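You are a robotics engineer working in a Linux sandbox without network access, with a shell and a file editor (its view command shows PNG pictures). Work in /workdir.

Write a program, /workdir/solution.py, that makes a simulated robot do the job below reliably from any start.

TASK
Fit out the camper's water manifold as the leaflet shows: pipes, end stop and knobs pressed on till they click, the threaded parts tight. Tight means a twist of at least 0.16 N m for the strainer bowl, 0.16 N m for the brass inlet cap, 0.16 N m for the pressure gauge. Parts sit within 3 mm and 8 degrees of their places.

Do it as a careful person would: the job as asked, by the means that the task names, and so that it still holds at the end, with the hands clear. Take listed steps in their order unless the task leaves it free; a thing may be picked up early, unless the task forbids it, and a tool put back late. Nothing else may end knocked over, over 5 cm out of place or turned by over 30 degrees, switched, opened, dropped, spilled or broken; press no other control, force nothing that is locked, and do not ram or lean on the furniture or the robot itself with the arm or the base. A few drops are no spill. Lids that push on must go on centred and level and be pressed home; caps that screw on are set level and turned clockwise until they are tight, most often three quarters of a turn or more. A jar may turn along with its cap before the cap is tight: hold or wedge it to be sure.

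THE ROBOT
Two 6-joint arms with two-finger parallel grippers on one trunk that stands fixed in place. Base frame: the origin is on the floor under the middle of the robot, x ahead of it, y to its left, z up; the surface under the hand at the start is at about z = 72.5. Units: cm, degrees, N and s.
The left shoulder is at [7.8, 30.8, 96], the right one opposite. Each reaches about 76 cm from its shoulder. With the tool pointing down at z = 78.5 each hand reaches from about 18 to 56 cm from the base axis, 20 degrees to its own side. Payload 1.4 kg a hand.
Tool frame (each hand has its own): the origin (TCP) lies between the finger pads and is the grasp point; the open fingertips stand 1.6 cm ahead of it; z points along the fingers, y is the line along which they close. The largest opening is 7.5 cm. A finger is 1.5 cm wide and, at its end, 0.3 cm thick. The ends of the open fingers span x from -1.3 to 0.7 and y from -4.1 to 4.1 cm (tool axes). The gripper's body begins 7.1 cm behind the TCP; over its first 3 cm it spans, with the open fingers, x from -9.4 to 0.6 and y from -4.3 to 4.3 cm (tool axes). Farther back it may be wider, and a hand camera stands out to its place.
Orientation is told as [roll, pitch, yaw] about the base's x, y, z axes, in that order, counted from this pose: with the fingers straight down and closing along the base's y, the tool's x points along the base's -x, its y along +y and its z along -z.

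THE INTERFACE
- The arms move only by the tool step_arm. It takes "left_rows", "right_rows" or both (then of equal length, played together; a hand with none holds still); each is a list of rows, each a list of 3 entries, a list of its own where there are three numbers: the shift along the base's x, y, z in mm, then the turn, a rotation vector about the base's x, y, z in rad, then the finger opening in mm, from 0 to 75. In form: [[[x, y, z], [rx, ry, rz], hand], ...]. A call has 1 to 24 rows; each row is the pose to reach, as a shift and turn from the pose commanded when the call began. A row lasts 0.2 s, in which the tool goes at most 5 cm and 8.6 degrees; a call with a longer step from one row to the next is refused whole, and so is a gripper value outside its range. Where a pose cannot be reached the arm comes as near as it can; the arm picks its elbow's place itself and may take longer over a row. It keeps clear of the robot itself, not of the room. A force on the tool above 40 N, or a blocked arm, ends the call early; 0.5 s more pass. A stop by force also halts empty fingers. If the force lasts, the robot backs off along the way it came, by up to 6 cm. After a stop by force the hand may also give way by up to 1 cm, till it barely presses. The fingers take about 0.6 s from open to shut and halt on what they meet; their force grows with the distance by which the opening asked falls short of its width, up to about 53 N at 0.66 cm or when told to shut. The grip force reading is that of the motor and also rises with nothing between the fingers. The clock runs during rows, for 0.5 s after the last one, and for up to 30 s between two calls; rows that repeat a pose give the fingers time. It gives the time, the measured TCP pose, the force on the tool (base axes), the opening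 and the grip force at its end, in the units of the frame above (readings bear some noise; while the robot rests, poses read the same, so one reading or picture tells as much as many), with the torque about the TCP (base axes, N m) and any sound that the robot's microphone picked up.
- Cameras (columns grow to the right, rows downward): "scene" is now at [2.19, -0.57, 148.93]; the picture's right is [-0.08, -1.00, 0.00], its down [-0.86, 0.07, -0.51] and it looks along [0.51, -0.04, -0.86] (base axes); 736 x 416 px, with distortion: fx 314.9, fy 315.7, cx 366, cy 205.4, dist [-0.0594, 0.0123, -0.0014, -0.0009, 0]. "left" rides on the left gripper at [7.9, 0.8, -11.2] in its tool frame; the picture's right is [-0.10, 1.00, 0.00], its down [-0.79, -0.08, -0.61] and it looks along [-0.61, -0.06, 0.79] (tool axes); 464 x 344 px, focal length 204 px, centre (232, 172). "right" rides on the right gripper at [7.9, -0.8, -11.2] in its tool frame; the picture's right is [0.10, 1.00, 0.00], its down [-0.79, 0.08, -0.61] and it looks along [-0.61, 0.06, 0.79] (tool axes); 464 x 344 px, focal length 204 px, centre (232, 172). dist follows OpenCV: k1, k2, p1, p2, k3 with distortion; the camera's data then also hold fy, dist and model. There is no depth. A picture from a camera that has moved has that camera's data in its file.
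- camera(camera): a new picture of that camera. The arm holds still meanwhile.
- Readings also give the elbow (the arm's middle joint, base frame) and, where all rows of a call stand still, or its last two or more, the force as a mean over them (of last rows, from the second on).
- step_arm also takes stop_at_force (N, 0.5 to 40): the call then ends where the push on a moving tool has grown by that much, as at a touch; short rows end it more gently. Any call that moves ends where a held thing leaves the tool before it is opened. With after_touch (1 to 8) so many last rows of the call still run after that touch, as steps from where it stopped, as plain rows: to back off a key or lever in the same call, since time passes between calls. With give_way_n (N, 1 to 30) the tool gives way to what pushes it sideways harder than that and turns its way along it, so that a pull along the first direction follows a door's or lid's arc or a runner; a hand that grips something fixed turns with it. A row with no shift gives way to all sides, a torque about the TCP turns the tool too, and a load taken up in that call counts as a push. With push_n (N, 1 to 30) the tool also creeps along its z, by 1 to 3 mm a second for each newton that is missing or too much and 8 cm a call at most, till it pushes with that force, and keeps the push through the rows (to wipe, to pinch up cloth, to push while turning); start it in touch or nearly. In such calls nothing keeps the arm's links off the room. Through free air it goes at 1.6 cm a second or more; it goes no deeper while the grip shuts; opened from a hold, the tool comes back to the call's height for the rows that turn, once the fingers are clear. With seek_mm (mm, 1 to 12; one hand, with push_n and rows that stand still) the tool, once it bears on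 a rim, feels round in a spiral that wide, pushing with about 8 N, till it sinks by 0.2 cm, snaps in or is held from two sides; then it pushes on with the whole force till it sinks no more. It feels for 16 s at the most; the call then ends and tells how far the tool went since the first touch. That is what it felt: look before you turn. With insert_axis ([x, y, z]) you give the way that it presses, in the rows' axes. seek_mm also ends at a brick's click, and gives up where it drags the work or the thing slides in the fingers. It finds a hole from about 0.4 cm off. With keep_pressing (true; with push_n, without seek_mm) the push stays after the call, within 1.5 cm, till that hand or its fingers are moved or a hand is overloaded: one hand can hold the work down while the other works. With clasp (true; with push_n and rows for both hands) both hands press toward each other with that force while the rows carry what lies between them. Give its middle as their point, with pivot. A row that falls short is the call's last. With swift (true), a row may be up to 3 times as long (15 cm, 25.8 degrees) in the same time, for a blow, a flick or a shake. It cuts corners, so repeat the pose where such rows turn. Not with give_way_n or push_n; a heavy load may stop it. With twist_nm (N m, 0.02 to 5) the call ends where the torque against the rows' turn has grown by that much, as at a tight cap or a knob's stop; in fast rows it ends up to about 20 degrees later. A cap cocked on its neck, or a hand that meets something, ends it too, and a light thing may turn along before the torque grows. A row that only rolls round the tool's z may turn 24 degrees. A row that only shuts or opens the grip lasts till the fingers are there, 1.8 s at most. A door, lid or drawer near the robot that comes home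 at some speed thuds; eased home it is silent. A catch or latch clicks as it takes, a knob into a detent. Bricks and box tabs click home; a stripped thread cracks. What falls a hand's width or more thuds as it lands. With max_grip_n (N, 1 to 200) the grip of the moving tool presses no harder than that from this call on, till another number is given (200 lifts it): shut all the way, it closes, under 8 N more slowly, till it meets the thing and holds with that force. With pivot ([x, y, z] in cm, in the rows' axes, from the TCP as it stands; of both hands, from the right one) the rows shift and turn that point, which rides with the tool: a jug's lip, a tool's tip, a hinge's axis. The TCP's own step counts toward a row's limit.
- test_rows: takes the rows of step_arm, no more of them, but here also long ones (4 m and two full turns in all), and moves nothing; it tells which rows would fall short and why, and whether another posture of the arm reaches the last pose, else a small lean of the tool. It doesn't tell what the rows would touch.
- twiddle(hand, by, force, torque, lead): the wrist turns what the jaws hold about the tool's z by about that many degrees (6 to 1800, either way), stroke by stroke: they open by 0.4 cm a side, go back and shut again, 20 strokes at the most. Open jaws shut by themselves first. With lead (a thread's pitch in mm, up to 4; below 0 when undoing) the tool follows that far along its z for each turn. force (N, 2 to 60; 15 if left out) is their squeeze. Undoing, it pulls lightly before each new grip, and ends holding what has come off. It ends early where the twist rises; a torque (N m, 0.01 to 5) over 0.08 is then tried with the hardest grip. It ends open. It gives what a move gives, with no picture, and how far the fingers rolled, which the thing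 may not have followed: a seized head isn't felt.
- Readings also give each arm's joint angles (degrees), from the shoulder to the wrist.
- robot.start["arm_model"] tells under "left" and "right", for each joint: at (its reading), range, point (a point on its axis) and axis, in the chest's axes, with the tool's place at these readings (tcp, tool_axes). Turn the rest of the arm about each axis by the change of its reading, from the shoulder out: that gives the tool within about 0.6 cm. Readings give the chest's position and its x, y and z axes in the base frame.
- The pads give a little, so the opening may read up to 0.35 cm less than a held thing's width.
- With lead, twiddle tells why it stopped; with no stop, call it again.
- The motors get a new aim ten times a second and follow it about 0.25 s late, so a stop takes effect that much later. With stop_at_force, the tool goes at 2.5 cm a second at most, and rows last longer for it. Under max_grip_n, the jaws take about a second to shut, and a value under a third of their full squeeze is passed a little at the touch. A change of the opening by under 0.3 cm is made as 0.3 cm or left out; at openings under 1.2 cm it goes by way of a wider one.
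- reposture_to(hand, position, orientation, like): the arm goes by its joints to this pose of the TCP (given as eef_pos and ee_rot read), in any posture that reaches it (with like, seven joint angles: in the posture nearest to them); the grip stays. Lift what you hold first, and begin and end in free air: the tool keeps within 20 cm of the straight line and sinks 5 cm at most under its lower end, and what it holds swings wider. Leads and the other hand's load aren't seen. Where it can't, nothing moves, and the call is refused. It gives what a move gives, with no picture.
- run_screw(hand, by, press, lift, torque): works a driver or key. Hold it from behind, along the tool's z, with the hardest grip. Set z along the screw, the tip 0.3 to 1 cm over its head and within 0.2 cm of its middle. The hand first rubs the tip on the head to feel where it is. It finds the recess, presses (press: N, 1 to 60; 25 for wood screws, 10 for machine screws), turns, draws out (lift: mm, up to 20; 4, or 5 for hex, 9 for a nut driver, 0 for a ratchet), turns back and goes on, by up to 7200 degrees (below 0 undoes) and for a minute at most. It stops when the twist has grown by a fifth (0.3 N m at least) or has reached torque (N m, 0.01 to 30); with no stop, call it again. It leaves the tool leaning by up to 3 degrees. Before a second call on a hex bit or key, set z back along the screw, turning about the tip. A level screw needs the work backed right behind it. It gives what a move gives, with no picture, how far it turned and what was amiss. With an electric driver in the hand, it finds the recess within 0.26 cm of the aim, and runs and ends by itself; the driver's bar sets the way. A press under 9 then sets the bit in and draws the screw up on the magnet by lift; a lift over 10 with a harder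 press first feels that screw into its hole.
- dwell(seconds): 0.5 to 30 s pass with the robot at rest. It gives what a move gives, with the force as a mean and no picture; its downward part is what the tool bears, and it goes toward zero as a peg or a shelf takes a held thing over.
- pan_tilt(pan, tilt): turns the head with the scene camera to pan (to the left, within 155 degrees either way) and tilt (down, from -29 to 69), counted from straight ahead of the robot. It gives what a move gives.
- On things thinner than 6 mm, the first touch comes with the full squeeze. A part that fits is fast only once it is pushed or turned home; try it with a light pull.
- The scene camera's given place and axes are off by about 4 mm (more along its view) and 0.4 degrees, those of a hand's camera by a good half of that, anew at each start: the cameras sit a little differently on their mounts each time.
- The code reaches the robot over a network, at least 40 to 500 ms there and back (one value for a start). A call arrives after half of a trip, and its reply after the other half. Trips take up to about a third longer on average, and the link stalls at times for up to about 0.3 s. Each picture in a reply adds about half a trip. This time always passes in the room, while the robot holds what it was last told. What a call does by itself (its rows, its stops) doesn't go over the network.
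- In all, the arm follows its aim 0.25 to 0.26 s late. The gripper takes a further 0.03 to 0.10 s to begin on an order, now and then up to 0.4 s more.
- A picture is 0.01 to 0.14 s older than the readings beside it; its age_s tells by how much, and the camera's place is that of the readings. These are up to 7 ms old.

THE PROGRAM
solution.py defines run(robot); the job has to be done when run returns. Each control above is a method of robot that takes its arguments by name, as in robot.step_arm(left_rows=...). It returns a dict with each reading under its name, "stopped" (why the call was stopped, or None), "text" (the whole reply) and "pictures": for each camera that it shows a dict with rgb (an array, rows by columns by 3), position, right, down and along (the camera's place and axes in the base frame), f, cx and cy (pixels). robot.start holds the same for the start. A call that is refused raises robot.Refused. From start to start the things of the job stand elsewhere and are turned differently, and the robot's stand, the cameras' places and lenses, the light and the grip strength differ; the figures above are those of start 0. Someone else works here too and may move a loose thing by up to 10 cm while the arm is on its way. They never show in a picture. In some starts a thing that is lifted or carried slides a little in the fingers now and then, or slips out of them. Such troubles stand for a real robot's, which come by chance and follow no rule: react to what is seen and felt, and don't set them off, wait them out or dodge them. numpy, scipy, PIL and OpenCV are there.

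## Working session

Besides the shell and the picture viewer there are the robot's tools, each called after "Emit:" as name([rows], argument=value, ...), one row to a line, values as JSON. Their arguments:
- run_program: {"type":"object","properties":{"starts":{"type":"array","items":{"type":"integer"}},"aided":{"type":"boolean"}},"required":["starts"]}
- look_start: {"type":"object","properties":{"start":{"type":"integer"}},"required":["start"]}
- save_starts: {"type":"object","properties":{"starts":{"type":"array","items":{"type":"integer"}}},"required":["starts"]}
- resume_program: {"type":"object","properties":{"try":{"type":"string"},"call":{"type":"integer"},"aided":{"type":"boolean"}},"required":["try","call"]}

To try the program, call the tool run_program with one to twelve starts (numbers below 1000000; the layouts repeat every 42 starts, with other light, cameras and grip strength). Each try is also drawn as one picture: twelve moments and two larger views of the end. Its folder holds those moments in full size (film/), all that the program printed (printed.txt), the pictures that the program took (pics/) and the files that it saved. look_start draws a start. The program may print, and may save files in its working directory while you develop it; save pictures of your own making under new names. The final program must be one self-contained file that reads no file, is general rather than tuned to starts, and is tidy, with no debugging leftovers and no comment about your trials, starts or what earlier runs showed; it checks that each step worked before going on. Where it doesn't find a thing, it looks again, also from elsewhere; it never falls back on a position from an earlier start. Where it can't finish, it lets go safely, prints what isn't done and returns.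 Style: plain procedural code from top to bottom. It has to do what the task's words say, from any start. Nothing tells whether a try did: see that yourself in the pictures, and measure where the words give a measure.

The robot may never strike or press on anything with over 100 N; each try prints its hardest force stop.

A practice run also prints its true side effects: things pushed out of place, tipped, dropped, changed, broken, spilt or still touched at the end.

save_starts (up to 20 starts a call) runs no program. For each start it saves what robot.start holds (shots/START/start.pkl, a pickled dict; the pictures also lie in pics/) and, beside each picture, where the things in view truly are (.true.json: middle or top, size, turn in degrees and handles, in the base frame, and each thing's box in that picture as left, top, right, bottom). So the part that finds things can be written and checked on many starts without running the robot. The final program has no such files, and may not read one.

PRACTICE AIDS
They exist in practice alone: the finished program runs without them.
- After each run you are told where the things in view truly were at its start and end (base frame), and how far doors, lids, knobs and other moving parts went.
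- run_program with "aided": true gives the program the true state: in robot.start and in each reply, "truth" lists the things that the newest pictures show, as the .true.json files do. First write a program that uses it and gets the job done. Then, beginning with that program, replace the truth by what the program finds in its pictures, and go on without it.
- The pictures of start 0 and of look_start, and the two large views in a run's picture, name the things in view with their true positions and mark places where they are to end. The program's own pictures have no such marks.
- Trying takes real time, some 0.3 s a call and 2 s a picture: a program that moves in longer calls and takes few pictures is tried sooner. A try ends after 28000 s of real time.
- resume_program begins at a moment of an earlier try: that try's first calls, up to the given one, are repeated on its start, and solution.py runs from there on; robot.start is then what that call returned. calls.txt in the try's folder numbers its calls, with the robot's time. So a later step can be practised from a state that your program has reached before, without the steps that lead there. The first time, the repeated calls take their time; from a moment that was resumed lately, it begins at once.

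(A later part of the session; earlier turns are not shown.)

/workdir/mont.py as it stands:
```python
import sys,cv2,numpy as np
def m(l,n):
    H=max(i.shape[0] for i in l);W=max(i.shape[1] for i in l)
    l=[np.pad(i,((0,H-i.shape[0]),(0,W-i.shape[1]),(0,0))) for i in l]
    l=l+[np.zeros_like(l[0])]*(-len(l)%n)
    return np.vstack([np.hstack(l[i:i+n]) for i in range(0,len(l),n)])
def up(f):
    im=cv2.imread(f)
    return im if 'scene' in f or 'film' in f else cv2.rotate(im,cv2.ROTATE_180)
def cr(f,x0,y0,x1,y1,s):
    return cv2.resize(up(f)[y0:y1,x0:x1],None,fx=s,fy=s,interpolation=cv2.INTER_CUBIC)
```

```bash
cd /workdir && cat src/d_find.py src/dev.py src/e_move.py
```

```text
# ---------------------------------------------------------------- finding things by their colours and shapes

def likeness(image, colour):
    """How much each pixel is like a colour, from 0 to 1, with much slack for shading."""
    tones, own = [np.log(np.maximum(values, 0) + 15.0) @ OPPONENT.T for values in (image, colour)]
    slack = [0.6, 0.045, 0.09] if colour == WOOD else np.hypot([0.45, 0.05, 0.1], own * [0, 0.4, 0.4])
    return np.exp(-0.5 * (((tones - own) / slack) ** 2).sum(-1)).astype(np.float32)


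def on_map(layer, places):
    """The values of one of the table's maps at a two-dimensional array of places."""
    return sample(layer.astype(np.float32), 2 * (places - MAP[0, 0])[..., 1::-1])


def bare(job, view, pixels, without=None):
    """Which of these pixels should show wood, as far as is known."""
    drums, blocks = surroundings(job, without)
    colour = cast(view, pixels.reshape(-1, 2), np.vstack([drums, view["load"]]), blocks + view["blocks"])[1]
    inside = (np.abs(pixels - view["centre"]) < view["centre"] - 2).all(-1)
    return (colour == WOOD).all(1).reshape(inside.shape) & inside & (
        on_map(job["table"], on_level(view, pixels, TABLE)) > 0.5)


def balance(view, pixels):
    """Scales the picture's colours so that these pixels, most of them wood, have the colour of wood."""
    colours = sample(view["image"], pixels.reshape(-1, 1, 2))[:, 0] if len(pixels) else np.zeros((0, 3))
    colours = colours[colours[:, 0] > 1.25 * colours[:, 2]]
    if len(colours) > 20:
        view["image"] *= WOOD / np.median(colours, axis=0)


def best_placing(view, marks, xs, ys, yaws):
    """The place and turn on the table at which marks, each a picture and points, gather most, and their mean."""
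    places = np.array([[x, y, TABLE] for x in xs for y in ys])
    scores = np.array([sum(sample(image, project(view, places[:, None] + points @ turn(UP * yaw).T)).mean(1)
                           for image, points in marks) for yaw in yaws]) / len(marks)
    which, where = np.unravel_index(scores.argmax(), scores.shape)
    return places[where], turn(UP * yaws[which]), scores.max()


def find_panel(job, view):
    """Finds the panel in a picture from the head, and corrects the camera's height and lean by it."""
    origin, axes, _ = best_placing(view, ring_marks(view, np.zeros(3), np.eye(3), 2), np.arange(30, 80, 0.7),
                                   np.arange(-40, 40, 0.7), DEG * np.arange(-40, 41, 4))
    freedom = np.diag([2, 2, 0.5, 0.4 * DEG, 0.4 * DEG, 5 * DEG])
    rough = with_panel_moved(job, np.r_[origin - job["origin"], turn_vector(axes @ job["axes"].T)])
    amounts, _, share, _ = fit_panel(rough, view, freedom, (3, 2, 2, 1.5))
    motion = freedom @ amounts
    trace('panel', share, origin + motion[:3], (turn_vector(axes) + motion[3:]) / DEG)  # dev
    if share < 0.45:
        return False
    origin, axes = origin + LEVEL * motion[:3], turn(UP * motion[3:]) @ axes
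    lean = turn(-LEVEL * motion[3:])
    view["at"], view["axes"] = origin + lean @ (view["at"] - origin - UP * motion[:3]), lean @ view["axes"]
    change = np.r_[origin - job["origin"], turn_vector(axes @ job["axes"].T)]
    if norm(change * [1, 1, 0, 0, 0, PLATE[1]]) > 0.5:
        move_panel(job, change)
        job["drift"] = 0.3
    return True


def find_table(view):
    """The map of the table top."""
    wood = sample(likeness(view["image"], WOOD), project(view, MAP)) > 0.4
    labels = ndimage.label(ndimage.binary_opening(wood, iterations=2))[0]
    cells = np.argwhere(labels == 1 + np.bincount(labels.ravel())[1:].argmax())[:, ::-1].astype(np.int32)
    return cv2.fillConvexPoly(np.zeros(wood.shape, np.uint8), cv2.convexHull(cells), 1)


def find_leaflet(job, view):
    """The corners of the leaflet, whose white sheet begins along a line behind the panel."""
    paper, wood = [cv2.GaussianBlur(likeness(view["image"], colour), None, 0.8) for colour in (PAPER, WOOD)]
    line = np.linspace(LEAFLET[0], LEAFLET[1], 16)
    sides = np.vstack(np.linspace(LEAFLET[:2], LEAFLET[2:4], 12)[1:4])
    inward = np.vstack([np.tile([0.5, 0, 0], (16, 1)), sides * [0, -0.04, 0]])
    marks = [(paper, np.vstack([line, sides]) + inward), (wood, np.vstack([line, sides]) - inward)]
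    origin, axes, score = best_placing(view, marks, job["origin"][0] + np.arange(10, 36, 0.5),
                                       job["origin"][1] + np.arange(-20, 20, 0.7), DEG * np.arange(-24, 25, 1.5))
    trace('leaflet', score, origin - job['origin'], turn_vector(axes)[2] / DEG)  # dev
    return origin + (LEAFLET * [1, 1.02, 1] - [0.2, 0, 0]) @ axes.T


def floor_under(job, spot):
    """The height of the level top under a spot: the parts board's or the table's."""
    on_board = (np.abs((spot - job["board"][0]) @ job["board"][1]) < BOARD)[:2].all()
    return TABLE + BOARD[2] * on_board


def ways_to_rest(job, kind, view, pixel):
    """Each way in which a part may rest with its middle on this pixel's ray: foot, axis and the top it is on."""
    floor = floor_under(job, on_level(view, pixel, TABLE + BOARD[2] + 1))
    for axis in resting_axes(KINDS[kind].tilts, 20):
        level, depth = floor, 0
        if kind.endswith("pipe") and axis[2] > 0.9:
            level, depth = TABLE + BOARD[2], 1.4
        rise = extent(kind, -axis[2]) + axis[2] * length_of(kind) / 2
        middle = on_level(view, pixel, level - depth + rise)
        if not depth or floor_under(job, middle) > TABLE:
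            yield middle - axis * length_of(kind) / 2, axis, level


def match_parts(job, view, pixel, kinds, without=None):
    """Slides drawings of resting parts over the picture round a pixel. Returns each kind's best, with its score."""
    distance = norm(on_level(view, pixel, TABLE + 1.5) - view["at"])
    close = dict(view, axes=swing(view["axes"][:, 2], rays(view, pixel)) @ view["axes"], f=5 * distance, centre=0)
    grid = np.moveaxis(np.mgrid[-32.0:33, -32:33][::-1], 0, -1)
    pixels = project(view, view["at"] + 30 * rays(close, grid))
    image = cv2.GaussianBlur(sample(view["image"], pixels), None, 0.6)
    clear = np.float32(ndimage.binary_erosion(bare(job, view, pixels, without), border_value=1))
    wood = likeness(image, WOOD)
    found = []
    for kind in kinds:
        shape = KINDS[kind].shape
        paints = [row[4] for row in shape] + [tuple(BORE_SHADE * np.array(row[4])) for row in shape if row[3]]
        fits = {paint: likeness(image, paint) for paint in paints}
        fits = {paint: clear * like / (like + 2 * wood + 0.03) for paint, like in fits.items()}
        odd = clear * np.clip(1 - 2.5 * wood, 0, 1) * (0.3 + 0.7 * np.max(list(fits.values()), axis=0))
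        best = {"kind": kind, "score": 0, "state": "loose"}
        for foot, axis, level in ways_to_rest(job, kind, view, pixel) if np.sum(odd > 0.75) > 30 else ():
            colour = cast(close, grid[11:-11, 11:-11].reshape(-1, 2), part_drums(kind, foot, axis),
                          [(np.array([[0, 0, 1, -level]]), WOOD)])[1].reshape(43, 43, 3)
            masks = {paint: np.float32((colour == paint).all(2)) for paint in fits}
            whole = sum(masks.values())
            if STEEL in masks and axis @ close["axes"][:, 2] < -0.3:  # steel seen at a slant mirrors the table
                del masks[STEEL]
            hits = sum(cv2.matchTemplate(fits[paint], mask, cv2.TM_CCORR) for paint, mask in masks.items())
            area = cv2.matchTemplate(0.2 + 0.8 * clear, sum(masks.values()), cv2.TM_CCORR)
            spill = cv2.matchTemplate(odd, cv2.dilate(whole, np.ones((9, 9))) - whole, cv2.TM_CCORR)
            _, score, _, shift = cv2.minMaxLoc(hits / (area + spill + 10))
            score -= 0.07 * (abs(axis[2] - np.cos(KINDS[kind].tilts[0] * DEG)) > 0.01)
            if score > best["score"]:
                half = axis * length_of(kind) / 2
                middle = on_level(close, np.subtract(shift, 11), (foot + half)[2])
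                best.update(score=score, axis=axis, foot=middle - half)
        found.append(best)
    return found


def odd_cells(job, view):
    """The map's cells where something unknown hides the wood."""
    pixels = project(view, MAP)
    wood = likeness(cv2.GaussianBlur(view["image"], None, 0.7), WOOD)
    return (sample(wood, pixels) < 0.25) & ndimage.binary_erosion(bare(job, view, pixels))


def missing_kinds(job):
    kinds = [seat[0] for step in STEPS for seat in step]
    for part in job["parts"]:
        kinds.remove(part["kind"])
    return kinds


def find_parts(job, view):
    """Adds those of the missing parts that show in the picture, the best matches first."""
    nearby = np.abs(MAP[..., 1] - job["origin"][1]) < 53
    heap = cv2.GaussianBlur(np.float32(odd_cells(job, view) & nearby), None, 1.5)
    found = []
    while heap.max() > 0.35 and len(found) < 500:
        spot = MAP[np.unravel_index(heap.argmax(), heap.shape)]
        heap[norm(MAP - spot) < 2.8] = 0
        found += match_parts(job, view, project(view, spot), set(missing_kinds(job)))
    FOUND[:] = found  # dev
    taken = []
    for part in sorted(found, key=lambda part: -part["score"]):
        if part["score"] > 0.33 and part["kind"] in missing_kinds(job):
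            way = middle_of(part) - view["at"]
            if all(angle_between(way, other) * norm(way) > size for other, size in taken):
                taken.append((way, radius_of(part["kind"]) + 1))
                job["parts"].append(part)


def find_board(job, view):
    """The origin and axes of the parts board, whose wood is lighter and more yellow than the table's."""
    tones = np.log((np.maximum(view["image"], 0) + 15) / np.add(WOOD, 15)) @ OPPONENT.T
    light = np.float32(np.clip(tones @ [2, 0, 4], 0, 1) * (likeness(view["image"], WOOD) > 0.05))
    rim = np.array([[x, y, 1] for x in np.linspace(-1, 1, 9) for y in np.linspace(-1, 1, 7) if 1 in (abs(x), abs(y))])
    origin, yaw = job["origin"], 0
    for spread, step in ((np.array([22, 50, 90 * DEG]), 1.3), (np.array([2, 2, 12 * DEG]), 0.2)):
        inward = np.array([1, 1, 0]) * max(step, 0.35)
        marks = [(light, rim * (BOARD - inward)), (1 - light, rim * (BOARD + inward))]
        ranges = [middle + np.arange(-half, half, size)
                  for middle, half, size in zip((*origin[:2], yaw), spread, (step, step, step / 8))]
        origin, axes, _ = best_placing(view, marks, *ranges)
        yaw = turn_vector(axes)[2]
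    return origin, axes


def find_clutter(job, view):
    """Posts that stand for the larger unknown things on the table."""
    cells = ndimage.binary_opening(ndimage.binary_closing(odd_cells(job, view)), iterations=3)
    spots = np.unique(np.round(MAP[cells & (norm(MAP - job["origin"]) < 70)] / 4), axis=0) * 4
    return np.reshape([post(x, y, TABLE, TABLE + 8, 2.5, DARK) for x, y, _ in spots], (-1, 15))


def take_picture(job, camera):
    reply = job["robot"].camera(camera=camera)
    trace_picture(job, camera, reply)  # dev
    return reply["pictures"][camera]


def look(job, arm):
    """A new picture from a hand, with the camera placed by the panel where that shows, and the colours balanced."""
    picture = take_picture(job, arm["hand"])
    anchored = locate_hand(job, arm, picture)
    view = hand_view(job, arm, picture)
    if not anchored and len(panel_edges(job, view)[0]) > 200:
        job["drift"] = 0.5 * arm["known"]
        anchored = locate_hand(job, arm, picture, roughly=True) and locate_hand(job, arm, picture)
        view = hand_view(job, arm, picture)
    pixels = np.moveaxis(np.mgrid[0:2:0.06, 0:2:0.06], 0, -1) * view["centre"]
    balance(view, pixels[bare(job, view, pixels)])
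    return dict(view, anchored=anchored)


def sight_part(job, view, part):
    """Finds a loose part again in a hand's picture, close to where it was taken to be."""
    best = part
    for _ in range(2):
        best = match_parts(job, view, project(view, middle_of(best)), [part["kind"]], part)[0]
        if best["score"] < 0.2:
            break
    if best["score"] < 0.33:
        raise Setback(f"the {part['kind']} is not where it was seen")
    freedom = np.diag([0.4, 0.4, 0.05, 0.02, 0.02, 0.2])
    part["foot"], part["axis"], share = fit_part(job, view, part, best["foot"], best["axis"], freedom, (5, 3, 2))
    tr(job, 'sight', part, part['foot'], part['axis'], best['score'], share)  # dev
    if share < 0.35:
        raise Setback(f"what was taken for the {part['kind']} has another outline")


import pickle, copy, time
np.set_printoptions(precision=2,suppress=True,linewidth=200)
LOG=[];NCALL=[0];TRUTH=[[]]
def trace(*a):
    with open('out.txt','a') as f: print(f'[{NCALL[0]}]',*[round(float(x),2) if isinstance(x,(float,np.floating)) else x for x in a],file=f)
def trace_move(arm,r,options):
    NCALL[0]+=1;TRUTH[0]=r.get('truth',[])
    extra=[l for l in r['text'].split('\n') if not l.startswith(('left','right','chest','head','time','stops so far'))]
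    h=arm['hand']
    with open('moves.pkl','ab') as f: pickle.dump(dict(n=NCALL[0],hand=h,aim=arm['aim'],opt=options,r={k:v for k,v in r.items()}),f)
    extra=[l.replace('; the commanded pose is now the measured one',' C=M') for l in extra]
    if extra or r['stopped'] or set(options)-{'max_grip_n','twist_nm'}: trace('   >>',options,extra,r[h+'_eef_pos'],'F',r[h+'_contact_force'],'M',r[h+'_moment'],'w',r[h+'_width'],r[h+'_grasp_force'])
def trace_picture(job,cam,r):
    NCALL[0]+=1;TRUTH[0]=r.get('truth',[])
    with open('log.pkl','ab') as f: pickle.dump(dict(n=NCALL[0],cam=cam,pic=r['pictures'][cam],truth=r.get('truth'),job={k:v for k,v in job.items() if k!='robot'}),f)
def truth_near(p):
    T=[t for t in TRUTH[0] if t['size'][0]<5]
    return min(T,key=lambda t:np.linalg.norm(np.array(t['centre'])-p)) if T else None
def tr(job,tag,part,foot,axis,*more):
    c=foot+axis*length_of(part['kind'])/2;t=truth_near(c)
    trace(tag,part['kind'],'foot',foot-job['origin'],'ax',(axis[:2]/DEG).round(1) if axis[2]>.9 else axis,*more,*(['| err mm',(10*(c-t['centre'])).round(1),'tilt',t['tilt'],t['foot_top_z'][0],'yaw',t['yaw']] if t else []))
FOUND=[]
# ---------------------------------------------------------------- moving

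def hand_balls(hand, opening):
    """Balls (x, y, z, radius) in the tool's axes that stand for the hand: its camera and body, then the fingers."""
    balls = [[8.6, 0.8 * SIDE[hand], -12.1, 2.1], [4.5, 0, -12, 1.8], [-4.4, 0, -14, 4.5], [-4.4, 0, -22, 4.5]]
    balls += [[x, y, -9.2, 2.2] for x in (-1.6, -7.2) for y in (-3.5, 0, 3.5)]
    for z, back, thickness, count in ((1.45, -0.15, 0.3, 2), (0.5, -1.1, 0.4, 3), (-0.7, -2.1, 0.62, 3),
                                      (-2.2, -3.2, 1.2, 3), (-4, -4.4, 1.9, 3), (-6, -6, 2.75, 3)):
        balls += [[x, sign * (opening + thickness) / 2, z, thickness / 2]
                  for x in np.linspace(back, 0.7 - thickness / 2, count) for sign in (-1, 1)]
    return np.array(balls)


def load_balls(kind, foot, axis):
    return np.array([[*(foot + along * axis), row[2]] for row in KINDS[kind].shape
                     for along in np.linspace(*row[:2], 7)[1::2]])


def clearance(job, balls, tcps, axes, without=None):
    """For each tool pose and ball, how far it stays from all things, and from the table."""
    points = tcps[:, None] + balls[:, :3] @ axes.transpose(0, 2, 1)
    flat = points.reshape(-1, 3)
    drums, blocks = surroundings(job, without)
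    drums = np.vstack([drums, job["clutter"]])
    gaps = np.full(len(flat), 99.0)
    for planes, _ in blocks + [block(box_corners(np.zeros(3), np.eye(3), STAND), DARK)]:
        gaps = np.minimum(gaps, (planes[:, :3] @ flat.T + planes[:, 3:]).max(0))
    for group in np.array_split(drums[drums[:, 1].argsort()], 8):
        ends, reach = group[:, :6].reshape(-1, 3), group[:, 6].max() + balls[:, 3].max() + 3
        near = ((flat > ends.min(0) - reach) & (flat < ends.max(0) + reach)).all(1)
        gaps[near] = np.minimum(gaps[near], drum_distances(flat[near], group).min(1))
    return gaps.reshape(-1, len(balls)) - balls[:, 3], points[..., 2] - TABLE - balls[:, 3]


def play(job, arm, path, **options):
    """Sends a path of motor readings in calls of 24 rows; stops at the first call that ends early."""
    hand, path = arm["hand"], np.vstack([arm["aim"], path])
    tcps, axes = forward(hand, path)
    sizes = np.maximum(norm(np.diff(tcps, axis=0)) / 4.3, norm(turn_vector(axes[1:] @ axes[:-1].mT)) / 0.13)
    path = np.vstack([np.linspace(a, b, int(size) + 2)[1:] for a, b, size in zip(path, path[1:], sizes)])
    for batch in np.array_split(path, (len(path) + 23) // 24):
        aim, aim_axes = forward(hand, arm["aim"])
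        rows = [[(10 * (tcp - aim)).tolist(), turn_vector(axes @ aim_axes.T).tolist(), 10 * arm["opening"]]
                for tcp, axes in zip(*forward(hand, batch))]
        job["reply"] = reply = job["robot"].step_arm(**{hand + "_rows": rows}, **options)
        arm["aim"], arm["parked"] = batch[-1], False
        job["clicks"] += any(sound in reply["text"].partition("heard")[2] for sound in ("snap", "click"))
        trace_move(arm, reply, options)  # dev
        if reply["stopped"]:
            arm["aim"], arm["aim known"] = joints_now(job, arm), False
            break
    return job["reply"]


def follow(job, arm, path):
    """Plays a path on which nothing should stop the arm."""
    stopped = play(job, arm, path)["stopped"]
    if stopped:
        raise Setback(f"the {arm['hand']} arm was stopped: {stopped}")


def way_to(arm, tcp, axes, step=1.5):
    """The straight path from the present aim to a true pose."""
    start, start_axes = true_pose(arm, arm["aim"])
    spin = turn_vector(axes @ start_axes.T)
    bend = np.abs(joints_for(arm, tcp, axes) - arm["aim"]).max()
    shares = np.linspace(0, 1, int(max(norm(tcp - start) / step, bend / (3 * DEG))) + 2)[1:, None]
    return joints_for(arm, start + shares * (tcp - start), turn(shares * spin) @ start_axes)


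def eased(hand, path, pace):
    """The path spaced anew, so that the arm speeds up and slows down gently, and goes slowly when stretched."""
    steps = np.maximum(norm(np.diff(forward(hand, path)[0], axis=0)) / 4, np.abs(np.diff(path, axis=0)).max(1) / 0.11)
    marks = np.r_[0, np.cumsum(steps * np.where(path[1:, 2] < -56 * DEG, 2.5, 1))]
    times = marks[-1] * np.sin(np.linspace(0, np.pi / 2, int(1.5 * marks[-1] / pace) + 3)[1:]) ** 2
    return np.array([np.interp(times, marks, joint) for joint in path.T]).T


def shaken(path, sizes):
    """The path with a small to and fro in every joint, which keeps the joints from sticking."""
    return np.vstack([path + np.outer((-1) ** np.arange(len(path)) * sizes, STICTION), path[-1]])


def settle(job, arm, tcp, axes, within=0.12, tries=2):
    """Moves to a true pose nearby and shakes the joints' friction out, till the tool is within so much of it."""
    for _ in range(tries):
        way = way_to(arm, tcp, axes)
        follow(job, arm, np.vstack([way, shaken([way[-1]] * 17, np.linspace(2.6, 0.6, 17))]))
        miss = pose_now(job, arm)[0] - tcp
        trust = 0.4 if arm["aim known"] and norm(miss) < 0.4 else 1
        arm["aim"], arm["aim known"] = way[-1] + trust * (joints_now(job, arm) - way[-1]), True
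        trace('  settle', 10 * miss) if norm(miss) > .6 else 0  # dev
        if norm(miss * [1, 1, 0.5]) < within:
            break


def travel(job, arm, tcp, axes, margin=2.5):
    """Takes the hand over all things in its way to the lowest free place at or above a pose, and returns that."""
    hand, arm["play"] = arm["hand"], np.zeros(15)
    balls = hand_balls(hand, arm["opening"] or job["reply"][hand + "_width"])
    if arm["held"]:
        balls = np.vstack([balls, load_balls(arm["held"]["kind"], *arm["held"]["in hand"])])
    ends = inverse(hand, *true_pose(arm, arm["aim"])), inverse(hand, tcp, axes)
    tcps, turns = forward(hand, np.linspace(*ends, int(np.abs(ends[1] - ends[0]).max() / (2 * DEG)) + 2))
    for _ in range(50):
        low = np.minimum(*clearance(job, balls, tcps, turns)).min(1) < margin
        if not low.any():
            break
        tcps[:, 2] += 0.7 * ndimage.uniform_filter1d(ndimage.maximum_filter1d(low * 1.0, 9), 5)
    follow(job, arm, eased(hand, np.vstack([arm["aim"], joints_for(arm, tcps, turns)]), 0.7 if arm["held"] else 1))
    return tcps[-1], axes


def park(job, arm):
    """Takes an arm out of the other's way and out of the head's view."""
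    if not arm["parked"]:
        place = shoulder(arm["hand"]) + [8, 24 * SIDE[arm["hand"]], 2]
        travel(job, arm, place, tool_axes(bearing(arm["hand"], place), 0))
        arm["parked"] = True


def set_fingers(job, arm, opening, force=200):
    arm["opening"] = float(np.clip(opening, 0, 7.5))
    return play(job, arm, [arm["aim"]] * 3, max_grip_n=force)[arm["hand"] + "_width"]
```

```bash
cd /workdir && cat src/f_plan.py src/h_run.py
```

```text
# ---------------------------------------------------------------- choosing grips

def grips_of(kind):
    """Ways to hold a part, as rows of its foot and axis in the tool's axes, and a cost."""
    rows = []
    for lean in DEG * np.arange(0, 360, 4):
        axis = -np.array([np.sin(lean), 0, np.cos(lean)])
        rows += [[*(pad - KINDS[kind].grip * axis), *axis, cost] for pad, cost in zip(PADS, (0, 0.3, 0.9, 2))]
    if length_of(kind) < 5:  # end to end, good only for moving it on the table
        for axis in unit(np.array([[x, y, z] for x in (-0.3, 0, 0.3) for y in (-1, 1) for z in (-0.3, 0, 0.3)])):
            rows += [[*(pad - length_of(kind) / 2 * axis), *axis, cost + 40 * (1 - abs(axis[1]))]
                     for pad, cost in zip(PADS[1:3], (3, 3.6))]
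    return np.array(rows)


def span_of(kind, grips):
    """The width that a part takes up between the fingers."""
    return 2 * np.max([sign * grips[..., 1] + extent(kind, sign * grips[..., 4]) for sign in (-1, 1)], axis=0)


def opening_for(kind, grips):
    return np.minimum(np.round(2 * span_of(kind, grips) + 3.2) / 2, 7.5)


def frame_on(axis, side):
    """Axes whose z is the given one, and whose y is as near to side as can be."""
    across = unit(np.cross(side + np.array([1e-5, 1e-4, 0]), axis))
    return np.stack([across, np.cross(axis, across), axis], -1)


def stances(job, arm, part, foot, axis, grips, step=4, slant=0.45):
    """The tool poses that hold a part at foot and axis, for each grip and each turn about that axis, with costs.

    The cost is infinite where the arm can't get there, the open hand meets something or the jaws slant too much.
    """
    spins = frame_on(axis, np.cross(UP, axis)) @ turn(np.outer(DEG * np.arange(0, 360, step), UP))
    axes = spins @ frame_on(grips[:, 3:6], np.eye(3)[1]).mT[:, None]
    tcps = foot - (axes @ grips[:, None, :3, None])[..., 0]
    costs, openings = np.full(tcps.shape[:2], np.inf), opening_for(part["kind"], grips)
    which = (np.abs(axes[..., 2, 1]) < slant) & (axes[..., 2, 2] < -0.3)
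    if which.any():
        q = joints_for(arm, tcps[which], axes[which])
        room = np.minimum(q - JOINT_LOW, JOINT_HIGH - q).min(1) / DEG
        costs[which] = np.where(room > 6, np.maximum(2 - room / 10, 0) ** 2, np.inf) + q[:, 4:] ** 2 @ [0.6, 0.25]
        costs[which] += 0.1 * norm(q - arm["aim"])
    costs += 12 * axes[..., 2, 1] ** 2 + 1.5 * (axes[..., 2, 0] + 0.25) ** 2
    for opening in np.unique(openings):
        which = np.isfinite(costs) & (openings == opening)[:, None]
        if which.any():
            balls = hand_balls(arm["hand"], opening)
            gaps, heights = clearance(job, balls, tcps[which], axes[which], part)
            gap = np.minimum(gaps, heights * np.where(balls[:, 3] < 1, 2, 1)).min(1)
            costs[which] += np.where(gap > 0.08, 5 * np.maximum(1.1 - gap, 0) ** 2, np.inf)
    return costs, tcps, axes


def seat_stances(job, arm, part, seat, grips):
    """The stances at a seat: an upright tool presses best, and a thread needs room for a first turn."""
    kind = KINDS[part["kind"]]
    costs, tcps, axes = stances(job, arm, part, seat_place(job, seat, kind.home), UP, grips)
    costs[np.abs(grips[:, 4]) > 0.2] = np.inf
    if kind.joint == "thread":
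        costs = np.maximum(costs, np.roll(costs, 5, axis=1))
    return costs + (14 if kind.joint == "click" else 6) * (1 + axes[..., 2, 2]), tcps, axes


def best_stance(costs, tcps, axes):
    best = np.unravel_index(costs.argmin(), costs.shape)
    return costs[best], tcps[best], axes[best]


def resting_places(job, part):
    """Poses on free spots of the table in which a part can be set down: foot, axis and a cost."""
    places = MAP[::2, ::2].reshape(-1, 3)
    free = clearance(job, np.array([[0, 0, 1.0, 4.0]]), places, np.tile(np.eye(3), (len(places), 1, 1)), part)[0][:, 0]
    free = np.minimum(free + 4, ndimage.distance_transform_edt(np.pad(job["table"], 1))[1:-1:2, 1:-1:2].ravel() / 2 - 2)
    worth = np.minimum(free, 7) - 0.04 * norm(places - [42, 0, TABLE]) - 9 * (places[:, 0] > job["origin"][0] + 3)
    kind, found = part["kind"], []
    tilts = [tilt for tilt in KINDS[kind].tilts if tilt < 180 and (tilt or not kind.endswith("pipe"))]
    for _ in range(8):
        best = np.where(free > radius_of(kind) + 2, worth, -99).argmax()
        if worth[best] > -5:
            worth[norm(places - places[best]) < 8] = -99
            for axis in resting_axes(tilts, 30):
                tippy = KINDS[kind].shape[0][2] < 0.8 if axis[2] > 0.9 else abs(axis[2]) < 0.1
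                found.append((resting_foot(kind, places[best], axis), axis, 0.5 * max(7 - free[best], 0) + 3 * tippy))
    return found


def plan(job, parts, seat, aside=False):
    """Chooses a part, an arm and a grip, and where to set the part down if that grip won't take it to the seat."""
    arms, grips = list(job["arms"].values()), grips_of(seat[0])
    at_seat = np.array([seat_stances(job, arm, parts[0], seat, grips)[0].min(1) for arm in arms])
    poses = [(part, part["foot"], part["axis"]) for part in parts]
    poses += [(part, foot + axis * length_of(seat[0]), -axis) for part, foot, axis in poses
              if len(KINDS[seat[0]].shape) == 1 and axis[2] < 0.5]
    at_rest = grips[:, 6] + [[stances(job, arm, *pose, grips)[0].min(1) for arm in arms] for pose in poses]
    choice = np.minimum(at_rest + at_seat, at_rest + at_seat.min() + REGRIP + 2).min((1, 2)).argmin()
    part, part["foot"], part["axis"] = poses[choice]
    at_rest, onward, places = at_rest[choice], (at_seat + (np.inf if aside else 0))[None], [None]
    if np.isfinite(at_rest.min()) and (at_rest + onward).min() > at_rest.min() + at_seat.min() + REGRIP + 1:
        places += resting_places(job, part)
        there = np.array([[stances(job, arm, part, foot, axis, grips, 15, 0.17)[0].min(1) + cost / 2 for arm in arms]
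                          for foot, axis, cost in places[1:]]).reshape(-1, *at_seat.shape)
        by_table = there + np.inf
        for _ in range(4):
            in_hand = np.minimum(at_seat, by_table.min(0, initial=np.inf)) + grips[:, 6]
            by_table = there + REGRIP + (there + in_hand).min((1, 2), keepdims=True)
        onward = np.concatenate([onward, by_table])
    total = at_rest + onward
    if np.isinf(total.min()):
        raise Setback(f"no grip takes the {seat[0]} from where it lies to its seat")
    place, hand, grip = np.unravel_index(total.argmin(), total.shape)
    trace('PLAN', seat, arms[hand]['hand'], 'phi', round(np.arctan2(-grips[grip, 3], -grips[grip, 5]) / DEG), 'y', grips[grip, 4], 'pad', grips[grip, 6], 'pick', at_rest[hand, grip], 'total', total.min(), 'from', part['foot'][:2], 'to', places[place] and places[place][:2])  # dev
    return part, arms[hand], grips[grip], places[place]


def plan_strokes(job, part, seat):
    """The arm and grip that can turn a seated part farthest in one stroke, and that stroke's tool axes."""
    grips = grips_of(part["kind"])
    grips, best = grips[grips[:, 5] < -0.55], (0, None, None, None)
    for arm in job["arms"].values():
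        costs, _, axes = stances(job, arm, part, seat_place(job, seat, KINDS[part["kind"]].home), UP, grips)
        costs, axes = np.roll(costs, 45, axis=1), np.roll(axes, 45, axis=1)
        for count in range(5, 41, 2):
            worst = ndimage.maximum_filter1d(np.minimum(costs, 1e6), count, axis=1) + grips[:, 6:]
            worth = count * np.exp(-0.13 * worst - 1.5 * (1 + grips[:, 5:6]) - 0.2 * arm["parked"])
            grip, middle = np.unravel_index(worth.argmax(), worth.shape)
            if worth.max() > best[0]:
                stroke = axes[grip].take(middle + count // 2 - np.arange(count), axis=0, mode="wrap")
                best = worth.max(), arm, grips[grip], stroke
    if not best[0]:
        raise Setback(f"there is no room to turn the {part['kind']}")
    trace('STROKES', best[1]['hand'], 'phi', round(np.arctan2(-best[2][3], -best[2][5]) / DEG), 'pad', best[2][6], 'arc', 4 * len(best[3]) - 4, best[0])  # dev
    return best[1:]


# ---------------------------------------------------------------- the job

def free_hands(job):
    """Sets down what a hand still holds, or leaves it on its seat, and forgets what has slipped out."""
    for arm in job["arms"].values():
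        part = arm["held"]
        if part and not still_holds(job, arm):
            arm["held"], arm["opening"] = None, 3.0
        elif part and "seat" in part:
            let_go(job, arm)
        elif part:
            part["grip"] = grip_now(arm)
            places = resting_places(job, part)
            costs = [stances(job, arm, part, foot, axis, part["grip"][None], 15, 0.17)[0].min() + cost
                     for foot, axis, cost in places]
            set_down(job, arm, *places[np.argmin(costs)][:2])


def recover(job, setback):
    print(f"Starting over on a part, since {setback}.")
    trace('SETBACK', setback)  # dev
    free_hands(job)
    survey(job)


def part_on(job, seat):
    return next((part for part in job["parts"] if part.get("seat") == seat), None)


def is_done(job, seat):
    return bool(part_on(job, seat) and part_on(job, seat).get("fast"))


def clear_the_way(job):
    """Moves those parts into the open that would be out of reach behind the parts fitted before them."""
    fitted = []
    for step in STEPS:
        for seat in {seat[0]: seat for seat in step}.values():
            for part in loose_parts(job, seat[0]) if fitted else ():
                now, later = [min(stances(state, arm, part, part["foot"], part["axis"], grips_of(seat[0]))[0].min()
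                                  for arm in job["arms"].values())
                              for state in (job, dict(job, parts=job["parts"] + fitted))]
                if later > now + 3:
                    fetch(job, seat, aside=part)
        fitted += [{"kind": seat[0], "foot": seat_place(job, seat, KINDS[seat[0]].home), "axis": UP, "state": "seated"}
                   for seat in step]


def fit_out(job, seat):
    part = part_on(job, seat)
    if not part:
        arm = fetch(job, seat)
        part = set_on(job, arm, seat)
        if KINDS[seat[0]].joint != "thread":
            sits_right(job, arm, part)
    if KINDS[seat[0]].joint == "thread":
        screw_tight(job, part)


def run(robot):
    job = {"robot": robot, "reply": robot.start, "arms": {hand: new_arm(robot.start, hand) for hand in SIDE},
           "origin": TABLE * UP, "axes": np.eye(3), "drift": 0, "parts": [], "clutter": np.zeros((0, 15)), "clicks": 0}
    try:
        survey(job)
        job["drift"] = 0
        for arm in job["arms"].values():
            calibrate(job, arm)
        clear_the_way(job)
        for step in STEPS:
            for seat in step * 3:
                try:
                    if not is_done(job, seat):
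                        fit_out(job, seat)
                except Setback as setback:
                    recover(job, setback)
        for arm in job["arms"].values():
            park(job, arm)
    except Setback as setback:
        print(f"Giving up, since {setback}.")
    for seat in sum(STEPS, []):
        if not is_done(job, seat):
            print(f"Not done: the {seat[0]}.")
```

```bash
cd /workdir && cat src/g_skill.py; cat ed.py lab.py
```

```text
# ---------------------------------------------------------------- getting to know the table and the arms

def survey(job):
    """Finds the panel and the loose parts afresh, with the head turned other ways while something is missing."""
    for arm in job["arms"].values():
        park(job, arm)
    job["parts"] = [part for part in job["parts"] if part["state"] == "seated"]
    for pan, tilt in ((0, 58), (20, 54), (-22, 54), (0, 46)):
        job["robot"].pan_tilt(pan=pan, tilt=tilt)
        view = new_view(take_picture(job, "scene"))
        balance(view, project(view, MAP[36:100:4, 70:230:4]))
        if find_panel(job, view):
            if "table" not in job:
                job["table"] = find_table(view)
            job["leaflet"], job["board"] = find_leaflet(job, view), find_board(job, view)
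            find_parts(job, view)
            job["clutter"] = find_clutter(job, view)
            trace('SURVEY', missing_kinds(job), len(job['clutter']), job['board'][0])  # dev
            if not missing_kinds(job):
                break
    if "table" not in job:
        raise Setback("the manifold panel is nowhere to be seen")


def take_turn(job, arm):
    """Clears the table for one arm."""
    for other in job["arms"].values():
        if other is not arm:
            park(job, other)


def calibrate(job, arm):
    """Looks at the panel from several postures to learn how far the arm's readings are off."""
    take_turn(job, arm)
    hand, good = arm["hand"], 0
    distance, way = norm((job["origin"] - shoulder(hand)) * LEVEL), bearing(hand, job["origin"])
    for aside, reach, height, tilt, yaw in ((0, 42, 20, 15, 0), (22, 37, 15, 8, -25), (-6, 54, 14, 32, 30),
                                            (0, 36, 22, 10, 15), (8, 48, 17, 25, -15)):
        spot = shoulder(hand) + turn(UP * (way + SIDE[hand] * aside * DEG))[:, 0] * min(reach, distance - 4)
        travel(job, arm, LEVEL * spot + UP * (TABLE + height), tool_axes(way + SIDE[hand] * yaw * DEG, tilt * DEG), 6)
        if arm["lens"] is arm["given lens"]:
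            locate_lens(arm, take_picture(job, hand), job["reply"][hand + "_width"])
        good += look(job, arm)["anchored"]
        if good == 3:
            arm["known"] = True
            trace('CALIB', hand, arm['errors'][:9] / DEG, arm['errors'][9:12])  # dev
            return
    raise Setback(f"the {hand} hand's camera does not find the panel")


def search_by_hand(job, kind):
    """Looks over the table with the hands' cameras for a part that the head doesn't see."""
    for hand, arm in job["arms"].items():
        for yaw, reach, tilt in ((-35, 50, 22), (-10, 50, 22), (15, 50, 22), (0, 27, 0), (-45, 32, 0)):
            take_turn(job, arm)
            spot = shoulder(hand) + turn(UP * SIDE[hand] * yaw * DEG) @ [reach, 0, -4]
            travel(job, arm, spot, tool_axes(SIDE[hand] * yaw * DEG, tilt * DEG), 4)
            find_parts(job, look(job, arm))
            if loose_parts(job, kind):
                return
    raise Setback(f"the {kind} is nowhere to be seen")


# ---------------------------------------------------------------- picking up and setting down

def loose_parts(job, kind=None):
    return [part for part in job["parts"] if part["state"] == "loose" and kind in (None, part["kind"])]


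def way_out(axes):
    """The steepest way up along which the jaws slide past what lies between them."""
    return unit(UP - axes[2, 1] * axes[:, 1])


def rise(job, arm, height):
    tcp, axes = true_pose(arm, arm["aim"])
    follow(job, arm, shaken(way_to(arm, tcp + height * way_out(axes), axes, 0.35), 1.2))


def sight_neighbours(job, view, part):
    """Refines the places of the loose parts round a part, which the hand has to keep clear of."""
    for other in loose_parts(job):
        if other is not part and norm(other["foot"] - part["foot"]) < 12:
            foot, _, share = fit_part(job, view, other, other["foot"], other["axis"], 0.4 * np.eye(6, 2), (6, 3, 2))
            if share > 0.7:
                other["foot"] = foot


def approach(job, arm, part, grip):
    """Hovers over a part and looks at it. Returns the tool's axes for the grip, or None if it no longer suits."""
    take_turn(job, arm)
    arm["opening"] = float(opening_for(part["kind"], grip))
    planned, tcp, axes = best_stance(*stances(job, arm, part, part["foot"], part["axis"], grip[None]))
    for _ in range(3):
        settle(job, arm, *travel(job, arm, tcp + 3.5 * way_out(axes), axes), 0.4)
        view = look(job, arm)
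        sight_part(job, view, part)
        sight_neighbours(job, view, part)
        cost, new_tcp, new_axes = best_stance(*stances(job, arm, part, part["foot"], part["axis"], grip[None]))
        if cost > planned + 1.5:
            return None
        if norm(new_tcp - tcp) < 1.2 and norm(turn_vector(new_axes @ axes.T)) < 15 * DEG:
            return new_axes
        tcp, axes = new_tcp, new_axes
    return None


def grasp(job, arm, kind, grip, force=200):
    """Shuts the fingers and checks that they met the part."""
    width = set_fingers(job, arm, 0, force)
    trace('grasp', width, span_of(kind, grip))  # dev
    if not -0.65 - abs(grip[4]) < width - span_of(kind, grip) < 0.3:
        set_fingers(job, arm, width + 1.5)
        raise Setback(f"the fingers did not get hold of the {kind}")


def pick_up(job, arm, part, grip, axes):
    follow(job, arm, way_to(arm, part["foot"] - axes @ grip[:3] + 3.5 * way_out(axes), axes))
    for _ in range(3):
        settle(job, arm, part["foot"] - axes @ grip[:3], axes, 0.17)
        view = look(job, arm)
        freedom = np.diag([0.25, 0.25, 0.12, 0.02, 0.02, 0.05])
        part["foot"], part["axis"], share = fit_part(job, view, part, part["foot"], part["axis"], freedom, (6, 3, 2))
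        tcp, now = view["tool"]
        foot, axis = now.T @ (part["foot"] - tcp), now.T @ part["axis"]
        tr(job, 'low', part, part['foot'], part['axis'], share, 'off', foot - grip[:3])  # dev
        if share < 0.3:
            raise Setback(f"the {part['kind']} is not between the fingers")
        if norm(foot - grip[:3]) < 0.33:
            break
    grasp(job, arm, part["kind"], grip)
    if abs(grip[4]) < 0.1:
        foot[1] = axis[1] = 0
    part["gripped"] = part["in hand"] = foot, unit(axis)
    part["state"], arm["held"] = "held", part
    rise(job, arm, 3)


def still_holds(job, arm):
    return job["reply"][arm["hand"] + "_width"] > 0.8


def sight_load(job, arm):
    """Finds how the held part sits between the fingers, where it may have slid or turned."""
    part, view = arm["held"], look(job, arm)
    (tcp, axes), (foot, axis) = view["tool"], part["gripped"]
    freedom = np.kron(np.eye(2), axes) @ np.diag([0.25, 0.1, 0.25, 0.02, 0.1, 0.02])
    fits = [fit_part(job, view, part, tcp + axes @ foot, axes @ axis, freedom, (6, 3, 2))]
    if fits[0][2] < 0.6:
        for slide, angle in [(slide, angle) for slide in (-1.2, -0.6, 0, 0.6) for angle in (-0.6, -0.3, 0, 0.3, 0.6)]:
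            turned = axes @ turn([0, angle, 0])
            guess = tcp + axes @ PADS[0] + turned @ (foot - PADS[0]) + slide * UP
            *pose, share = fit_part(job, view, part, guess, turned @ axis, 1.5 * freedom, (7, 4, 3, 2))
            fits.append((*pose, share - 0.12))
    best = max(fits, key=lambda fit: fit[2])
    tr(job, 'load', part, *best, 'slid', 10 * (axes.T @ (best[0] - tcp) - foot), 'MULTI' if best is not fits[0] else '')  # dev
    if best[2] < 0.25 or not still_holds(job, arm):
        raise Setback(f"the {part['kind']} is no longer in the hand as it was gripped")
    part["in hand"] = axes.T @ (best[0] - tcp), axes.T @ best[1]
    if norm(part["in hand"][0] - foot) > 0.3:
        part["gripped"] = part["in hand"]


def grip_now(arm):
    return np.r_[(*arm["held"]["in hand"], 0)]


def holding_at(arm, foot, axes, axis=UP):
    """The tool pose, with axes near those given, that has the held part at foot and axis."""
    own_foot, own_axis = arm["held"]["in hand"]
    axes = swing(axes @ own_axis, axis) @ axes
    return foot - axes @ own_foot, axes


def load_pose(job, arm):
    tcp, axes = pose_now(job, arm)
    return tcp + axes @ arm["held"]["in hand"][0], axes @ arm["held"]["in hand"][1]


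def let_go(job, arm):
    """Opens the fingers, notes where the part stays, and lifts the hand off it."""
    part = arm["held"]
    part["foot"], part["axis"] = load_pose(job, arm)
    part["state"], arm["held"] = "loose", None
    if "seat" in part:
        part.update(state="seated", foot=seat_place(job, part["seat"], KINDS[part["kind"]].home), axis=UP)
    set_fingers(job, arm, job["reply"][arm["hand"] + "_width"] + 1.7)
    rise(job, arm, 3.5)


def set_down(job, arm, foot, axis):
    part = arm["held"]
    axes = best_stance(*stances(job, arm, part, foot, axis, part["grip"][None], 15, 0.17))[2]
    settle(job, arm, *travel(job, arm, *holding_at(arm, foot + UP, axes, axis)), 0.4)
    sight_load(job, arm)
    tcp, axes = holding_at(arm, foot, axes, axis)
    heights = clearance(job, hand_balls(arm["hand"], 4), tcp[None], axes[None])[1]
    settle(job, arm, tcp - UP * min(heights.min(), 0.12), axes, tries=1)
    let_go(job, arm)


def fetch(job, seat, aside=None):
    """Gets a part for the seat into a hand with a grip that suits the seat, or only moves the given part aside."""
    for _ in range(8):
        if not loose_parts(job, seat[0]):
            search_by_hand(job, seat[0])
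        part, arm, grip, place = plan(job, [aside] if aside else loose_parts(job, seat[0]), seat, bool(aside))
        axes = approach(job, arm, part, grip)
        if axes is not None:
            part["grip"] = grip
            pick_up(job, arm, part, grip, axes)
            if place:
                set_down(job, arm, *place[:2])
            if aside or not place:
                return arm
    raise Setback(f"the {seat[0]} would not come to lie so that it can be fitted")


# ---------------------------------------------------------------- fitting the parts

def pressing(arm, foot, axes, force):
    """The joint angles to ask for so that the held part, upright at foot, bears down with this force."""
    return leaning(arm["hand"], joints_for(arm, *holding_at(arm, foot, axes)), arm["held"]["in hand"][0], force)


def hover(job, arm, seat):
    """Brings the held part to just over its seat, and returns the tool's axes there."""
    part = arm["held"]
    rim = KINDS[part["kind"]].rim
    axes = best_stance(*seat_stances(job, arm, part, seat, part["grip"][None]))[2]
    settle(job, arm, *travel(job, arm, *holding_at(arm, seat_place(job, seat, rim + 1.5), axes)), 0.4)
    sight_load(job, arm)
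    grip, planned = grip_now(arm), part["grip"]
    if norm(grip[:3] - planned[:3]) > 0.5 or angle_between(grip[3:6], planned[3:6]) > 6 * DEG:
        cost, _, axes = best_stance(*seat_stances(job, arm, part, seat, grip[None]))
        if np.isinf(cost):
            raise Setback(f"the {part['kind']} sits in the fingers so that it can't be fitted")
    top = KINDS["screen"].home + length_of("screen") if part["kind"] == "bowl" else rim
    settle(job, arm, *holding_at(arm, seat_place(job, seat, top + 0.7), axes))
    sight_load(job, arm)
    if top > rim:
        settle(job, arm, *holding_at(arm, seat_place(job, seat, top + 0.5), axes))
        comes_off(job, arm, seat, axes)
        sight_load(job, arm)
    return axes


def comes_off(job, arm, seat, axes):
    """Moves the held part gently to a little over the seat's rim. Returns whether it has come free of the seat."""
    rim = KINDS[arm["held"]["kind"]].rim
    way = way_to(arm, *holding_at(arm, seat_place(job, seat, rim + 0.9), axes), 0.2)
    follow(job, arm, shaken(np.vstack([way, [way[-1]] * 6]), 1.7))
    trace('pull', load_pose(job, arm)[0] - seat_place(job, seat, rim))  # dev
    return load_pose(job, arm)[0][2] > TABLE + rim + 0.3


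def enter(job, arm, seat, axes):
    """Lowers the held part onto the seat and feels round in a spiral till it sinks. Returns whether it did."""
    kind = KINDS[arm["held"]["kind"]]
    rim = wanted = seat_place(job, seat, kind.rim)
    heights = np.r_[[0.6] * 4, np.linspace(0.6, -0.15, 12), [-0.15] * 3]
    follow(job, arm, shaken([pressing(arm, rim + UP * height, axes, 0) for height in heights], 2))
    job["drift"], correction = 0.1, np.zeros(3)
    for count in range(14):
        foot = load_pose(job, arm)[0]
        if foot[2] < TABLE + kind.sunk:
            trace('entered', count, 10 * (foot - rim))  # dev
            return True
        correction += 0.7 * (wanted - foot) * LEVEL * bool(count)
        wanted = rim + turn(UP * 1.3 * count)[:, 0] * 0.08 * max(count - 1, 0) ** 0.7
        aim = LEVEL * (wanted + correction) + UP * (min(foot[2], rim[2]) - 0.15)
        follow(job, arm, shaken([pressing(arm, aim, axes, 1)] * 8, 2))
    trace('NOT entered', 10 * (foot - rim))  # dev
    return False


def press(job, arm, seat, axes, most):
    """Presses the held part straight down, harder and harder till it clicks. Returns whether it did."""
    home, clicks = seat_place(job, seat, KINDS[arm["held"]["kind"]].home + 0.05), job["clicks"]
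    for force in np.arange(2.5, most + 0.1, 2.5):
        ramp = np.linspace(pressing(arm, home, axes, force - 2.5), pressing(arm, home, axes, force), 6)
        if play(job, arm, shaken(ramp, 1.3))["stopped"] or job["clicks"] > clicks:
            break
    trace('pressed', force, job['clicks'] - clicks, 10 * (load_pose(job, arm)[0] - home), job['reply'][arm['hand'] + '_contact_force'])  # dev
    play(job, arm, np.linspace(arm["aim"], pressing(arm, home, axes, 0), 9)[1:])
    return job["clicks"] > clicks


def catch_thread(job, arm, seat, axes):
    """Gives the held part a first turn under a light push, and tries with a light pull whether it has caught."""
    foot = seat_place(job, seat, KINDS[arm["held"]["kind"]].sunk - 0.1)
    turns = turn(np.outer(DEG * np.r_[0, 0, 0, 0:-21:-2.5], UP)) @ axes
    follow(job, arm, shaken([pressing(arm, foot, turned, 2.5) for turned in turns], 1.5))
    return not comes_off(job, arm, seat, turns[-1])


def sits_right(job, arm, part):
    """Looks whether a part that was let go stands upright on its seat."""
    freedom = np.diag([0.2, 0.2, 0.4, 0.05, 0.05, 0.05])
    foot, axis, share = fit_part(job, look(job, arm), part, part["foot"], UP, freedom, (6, 3, 2))
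    tr(job, 'SITS', part, foot, axis, share, 10 * (foot - part['foot']))  # dev
    return share > 0.35 and norm(foot - part["foot"]) < 0.45 and axis[2] > np.cos(8 * DEG)


def set_on(job, arm, seat):
    """Puts the held part on its seat and lets go: pressed till it clicks, set down, or caught in its thread."""
    part, axes = arm["held"], hover(job, arm, seat)
    joint = KINDS[part["kind"]].joint
    for _ in range(4):
        if enter(job, arm, seat, axes) or joint == "thread":
            part["seat"] = seat
            if joint == "thread":
                stays = catch_thread(job, arm, seat, axes)
            else:
                stays = part["fast"] = press(job, arm, seat, axes, 37.5 if joint == "click" else 5) or joint == "loose"
            if stays:
                let_go(job, arm)
                return part
            del part["seat"]
        comes_off(job, arm, seat, axes)
        sight_load(job, arm)
    raise Setback(f"the {part['kind']} would not go onto its seat")


def screw_tight(job, part):
    """Turns a part that has caught its thread clockwise, stroke by stroke, till two strokes running are stopped."""
    seat, kind = part["seat"], KINDS[part["kind"]]
    arm, grip, stroke = plan_strokes(job, part, seat)
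    take_turn(job, arm)
    opening, stops = float(opening_for(part["kind"], grip)), 0

    def tcp_for(axes):
        height = max(kind.home + 0.6 - PITCH * part.get("turned", 0) / (2 * np.pi), kind.home)
        return seat_place(job, seat, height) - axes @ grip[:3]

    arm["opening"] = opening
    settle(job, arm, *travel(job, arm, tcp_for(stroke[0]) + 2 * UP, stroke[0], 1.5), 0.4)
    look(job, arm)
    for _ in range(90):
        settle(job, arm, tcp_for(stroke[0]), stroke[0], 0.2)
        if norm(look(job, arm)["tool"][0] - tcp_for(stroke[0])) > 0.25:
            settle(job, arm, tcp_for(stroke[0]), stroke[0], 0.2)
        grasp(job, arm, part["kind"], grip, 75 / radius_of(part["kind"]))
        before = pose_now(job, arm)[1]
        stopped = play(job, arm, joints_for(arm, tcp_for(stroke), stroke), twist_nm=TWIST)["stopped"]
        turned = -turn_vector(pose_now(job, arm)[1] @ before.T)[2]
        part["turned"], job["drift"] = part.get("turned", 0) + turned, 0.15
        trace('stroke', round(turned / DEG), round(part['turned'] / DEG), bool(stopped), job['reply'][arm['hand'] + '_moment'][2], [(t['yaw'], t['foot_top_z'][0], t['centre'][:2]) for t in [truth_near(middle_of(part))] if t])  # dev
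        set_fingers(job, arm, opening)
        stops = (stops if turned < 15 * DEG else 0) + 1 if stopped and "torque" in stopped else 0
        if stops >= (2 if part["turned"] > 900 * DEG else 4):
            rise(job, arm, 3.5)
            part["fast"] = sits_right(job, arm, part) or stops == 2
            return
        if part["turned"] > 2200 * DEG:
            break
        back = stroke[:max(int(turned / (4 * DEG)), 1)][::-2]
        follow(job, arm, shaken(joints_for(arm, tcp_for(back), back), 1.2))
    raise Setback(f"the {part['kind']} does not come tight")


def sub(f,*pairs):
    f='/workdir/'+f;s=open(f).read()
    for a,b in zip(pairs[::2],pairs[1::2]):
        assert s.count(a)==1,(f,s.count(a),a)
        s=s.replace(a,b)
    open(f,'w').write(s)
def fn(f,name,text):
    import re
    f='/workdir/'+f;s=open(f).read();i=s.index('def '+name+'(');m=re.search(r'\n\n\n(?=\S)|\n*\Z',s[i:])
    open(f,'w').write(s[:i]+(text.strip('\n')+'\n\n\n' if text else '')+s[i+m.end():])
import os,sys,glob,json
for _f in sorted(glob.glob('/workdir/src/[a-z]_*.py'))[:1]+['/workdir/src/dev.py']+sorted(glob.glob('/workdir/src/[a-z]_*.py'))[1:]: exec(compile(open(_f).read(),_f,'exec'))
import mont
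VERB=[0]
def trace(*a):
    if VERB[0]: print(*a)
def load(run):
    L={}
    with open(glob.glob(f'/workdir/runs/{run}*/log.pkl')[0] if '_' not in run else f'/workdir/runs/{run}/log.pkl','rb') as f:
        while True:
            try: e=pickle.load(f);L[e['n']]=e
            except EOFError: return L
def view_of(e):
    job=copy.deepcopy(e['job']);return job,locate_hand(job,job['arms'][e['cam']],e['pic'])
def zoom(view,c,half=3.2,size=400,pts=(),rot=True):
    p=project(view,np.array(c,float));h=half*view['f']/np.linalg.norm(c-view['at']);s=size/2/h*(-1 if rot else 1)
    M=np.array([[s,0,size/2-s*p[0]],[0,s,size/2-s*p[1]]]);im=np.clip(cv2.warpAffine(view['image'],M,(size,size),flags=cv2.INTER_CUBIC),0,255).astype(np.uint8)[...,::-1].copy()
    for P,col in zip(pts,[(0,255,0),(255,0,255),(0,255,255),(255,255,0)]):
        if len(P):
            for u in project(view,P)@M[:,:2].T+M[:,2]: cv2.circle(im,(int(u[0]*16),int(u[1]*16)),12,col,-1,cv2.LINE_AA,4)
    return im
def edge_pts(view,kind,foot,axis):
    d=part_drums(kind,foot,axis);return visible_edges(view,outline(view,d,1.5),d,[])[0]
NAMES={'blue pipe':'blue pipe','red pipe':'red pipe','end stop':'end stop','blue valve knob':'blue knob','red valve knob':'red knob','strainer screen':'screen','strainer bowl':'bowl','brass inlet cap':'cap','pressure gauge':'gauge'}
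def layout(s):
    seen={}
    for f in glob.glob(f'/workdir/shots/{s}/pics/*.true.json'):
        for t in json.load(open(f))['things']: seen[(t['name'],tuple(np.round(t['centre'])))]=t
    for f in glob.glob(f'/workdir/runs/014_start{s}/log.pkl'):
        for e in load(f'014_start{s}').values():
            for t in e['truth']: seen[(t['name'],tuple(np.round(t['centre'])))]=t
    return list(seen.values())
def first_survey(pic):
    job=dict(origin=TABLE*UP,axes=np.eye(3),parts=[]);v=new_view(pic)
    balance(v,project(v,MAP[36:100:4,70:230:4]).reshape(-1,2))
    if not find_panel(job,v): return None,v
    job['table']=find_table(v);job['leaflet']=find_leaflet(job,v);job['board']=find_board(job,v);find_parts(job,v);job['clutter']=find_clutter(job,v)
    return job,v
def true_parts(s,job,v):
    T=layout(s);pn=[t for t in T if t['name']=='manifold panel']
    c=np.array(pn[0]['centre']) if pn else np.r_[np.round((job['origin'][:2]-[4.3,3])/5)*5+[4.35,3],0]
    off=(job['origin']-c)*LEVEL;P=[]
    for t in T:
        if t['name'] in NAMES and not any(norm(middle_of(p)-off-t['centre'])<1.5 for p in P):
            k=NAMES[t['name']];m=t['centre']+off;ax=UP
            if t['tilt']>5:
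                ax=max([fit_part(dict(job,parts=[]),v,dict(kind=k),m-a*length_of(k)/2,a,np.diag([.1,.1,.01,.001,.001,.2]),(2,1.5))[1:][::-1] for a in resting_axes([t['tilt']],15)],key=lambda r:r[0])[1]
            P.append(dict(kind=k,foot=m-ax*length_of(k)/2,axis=ax,state='loose'))
    return P,off
```

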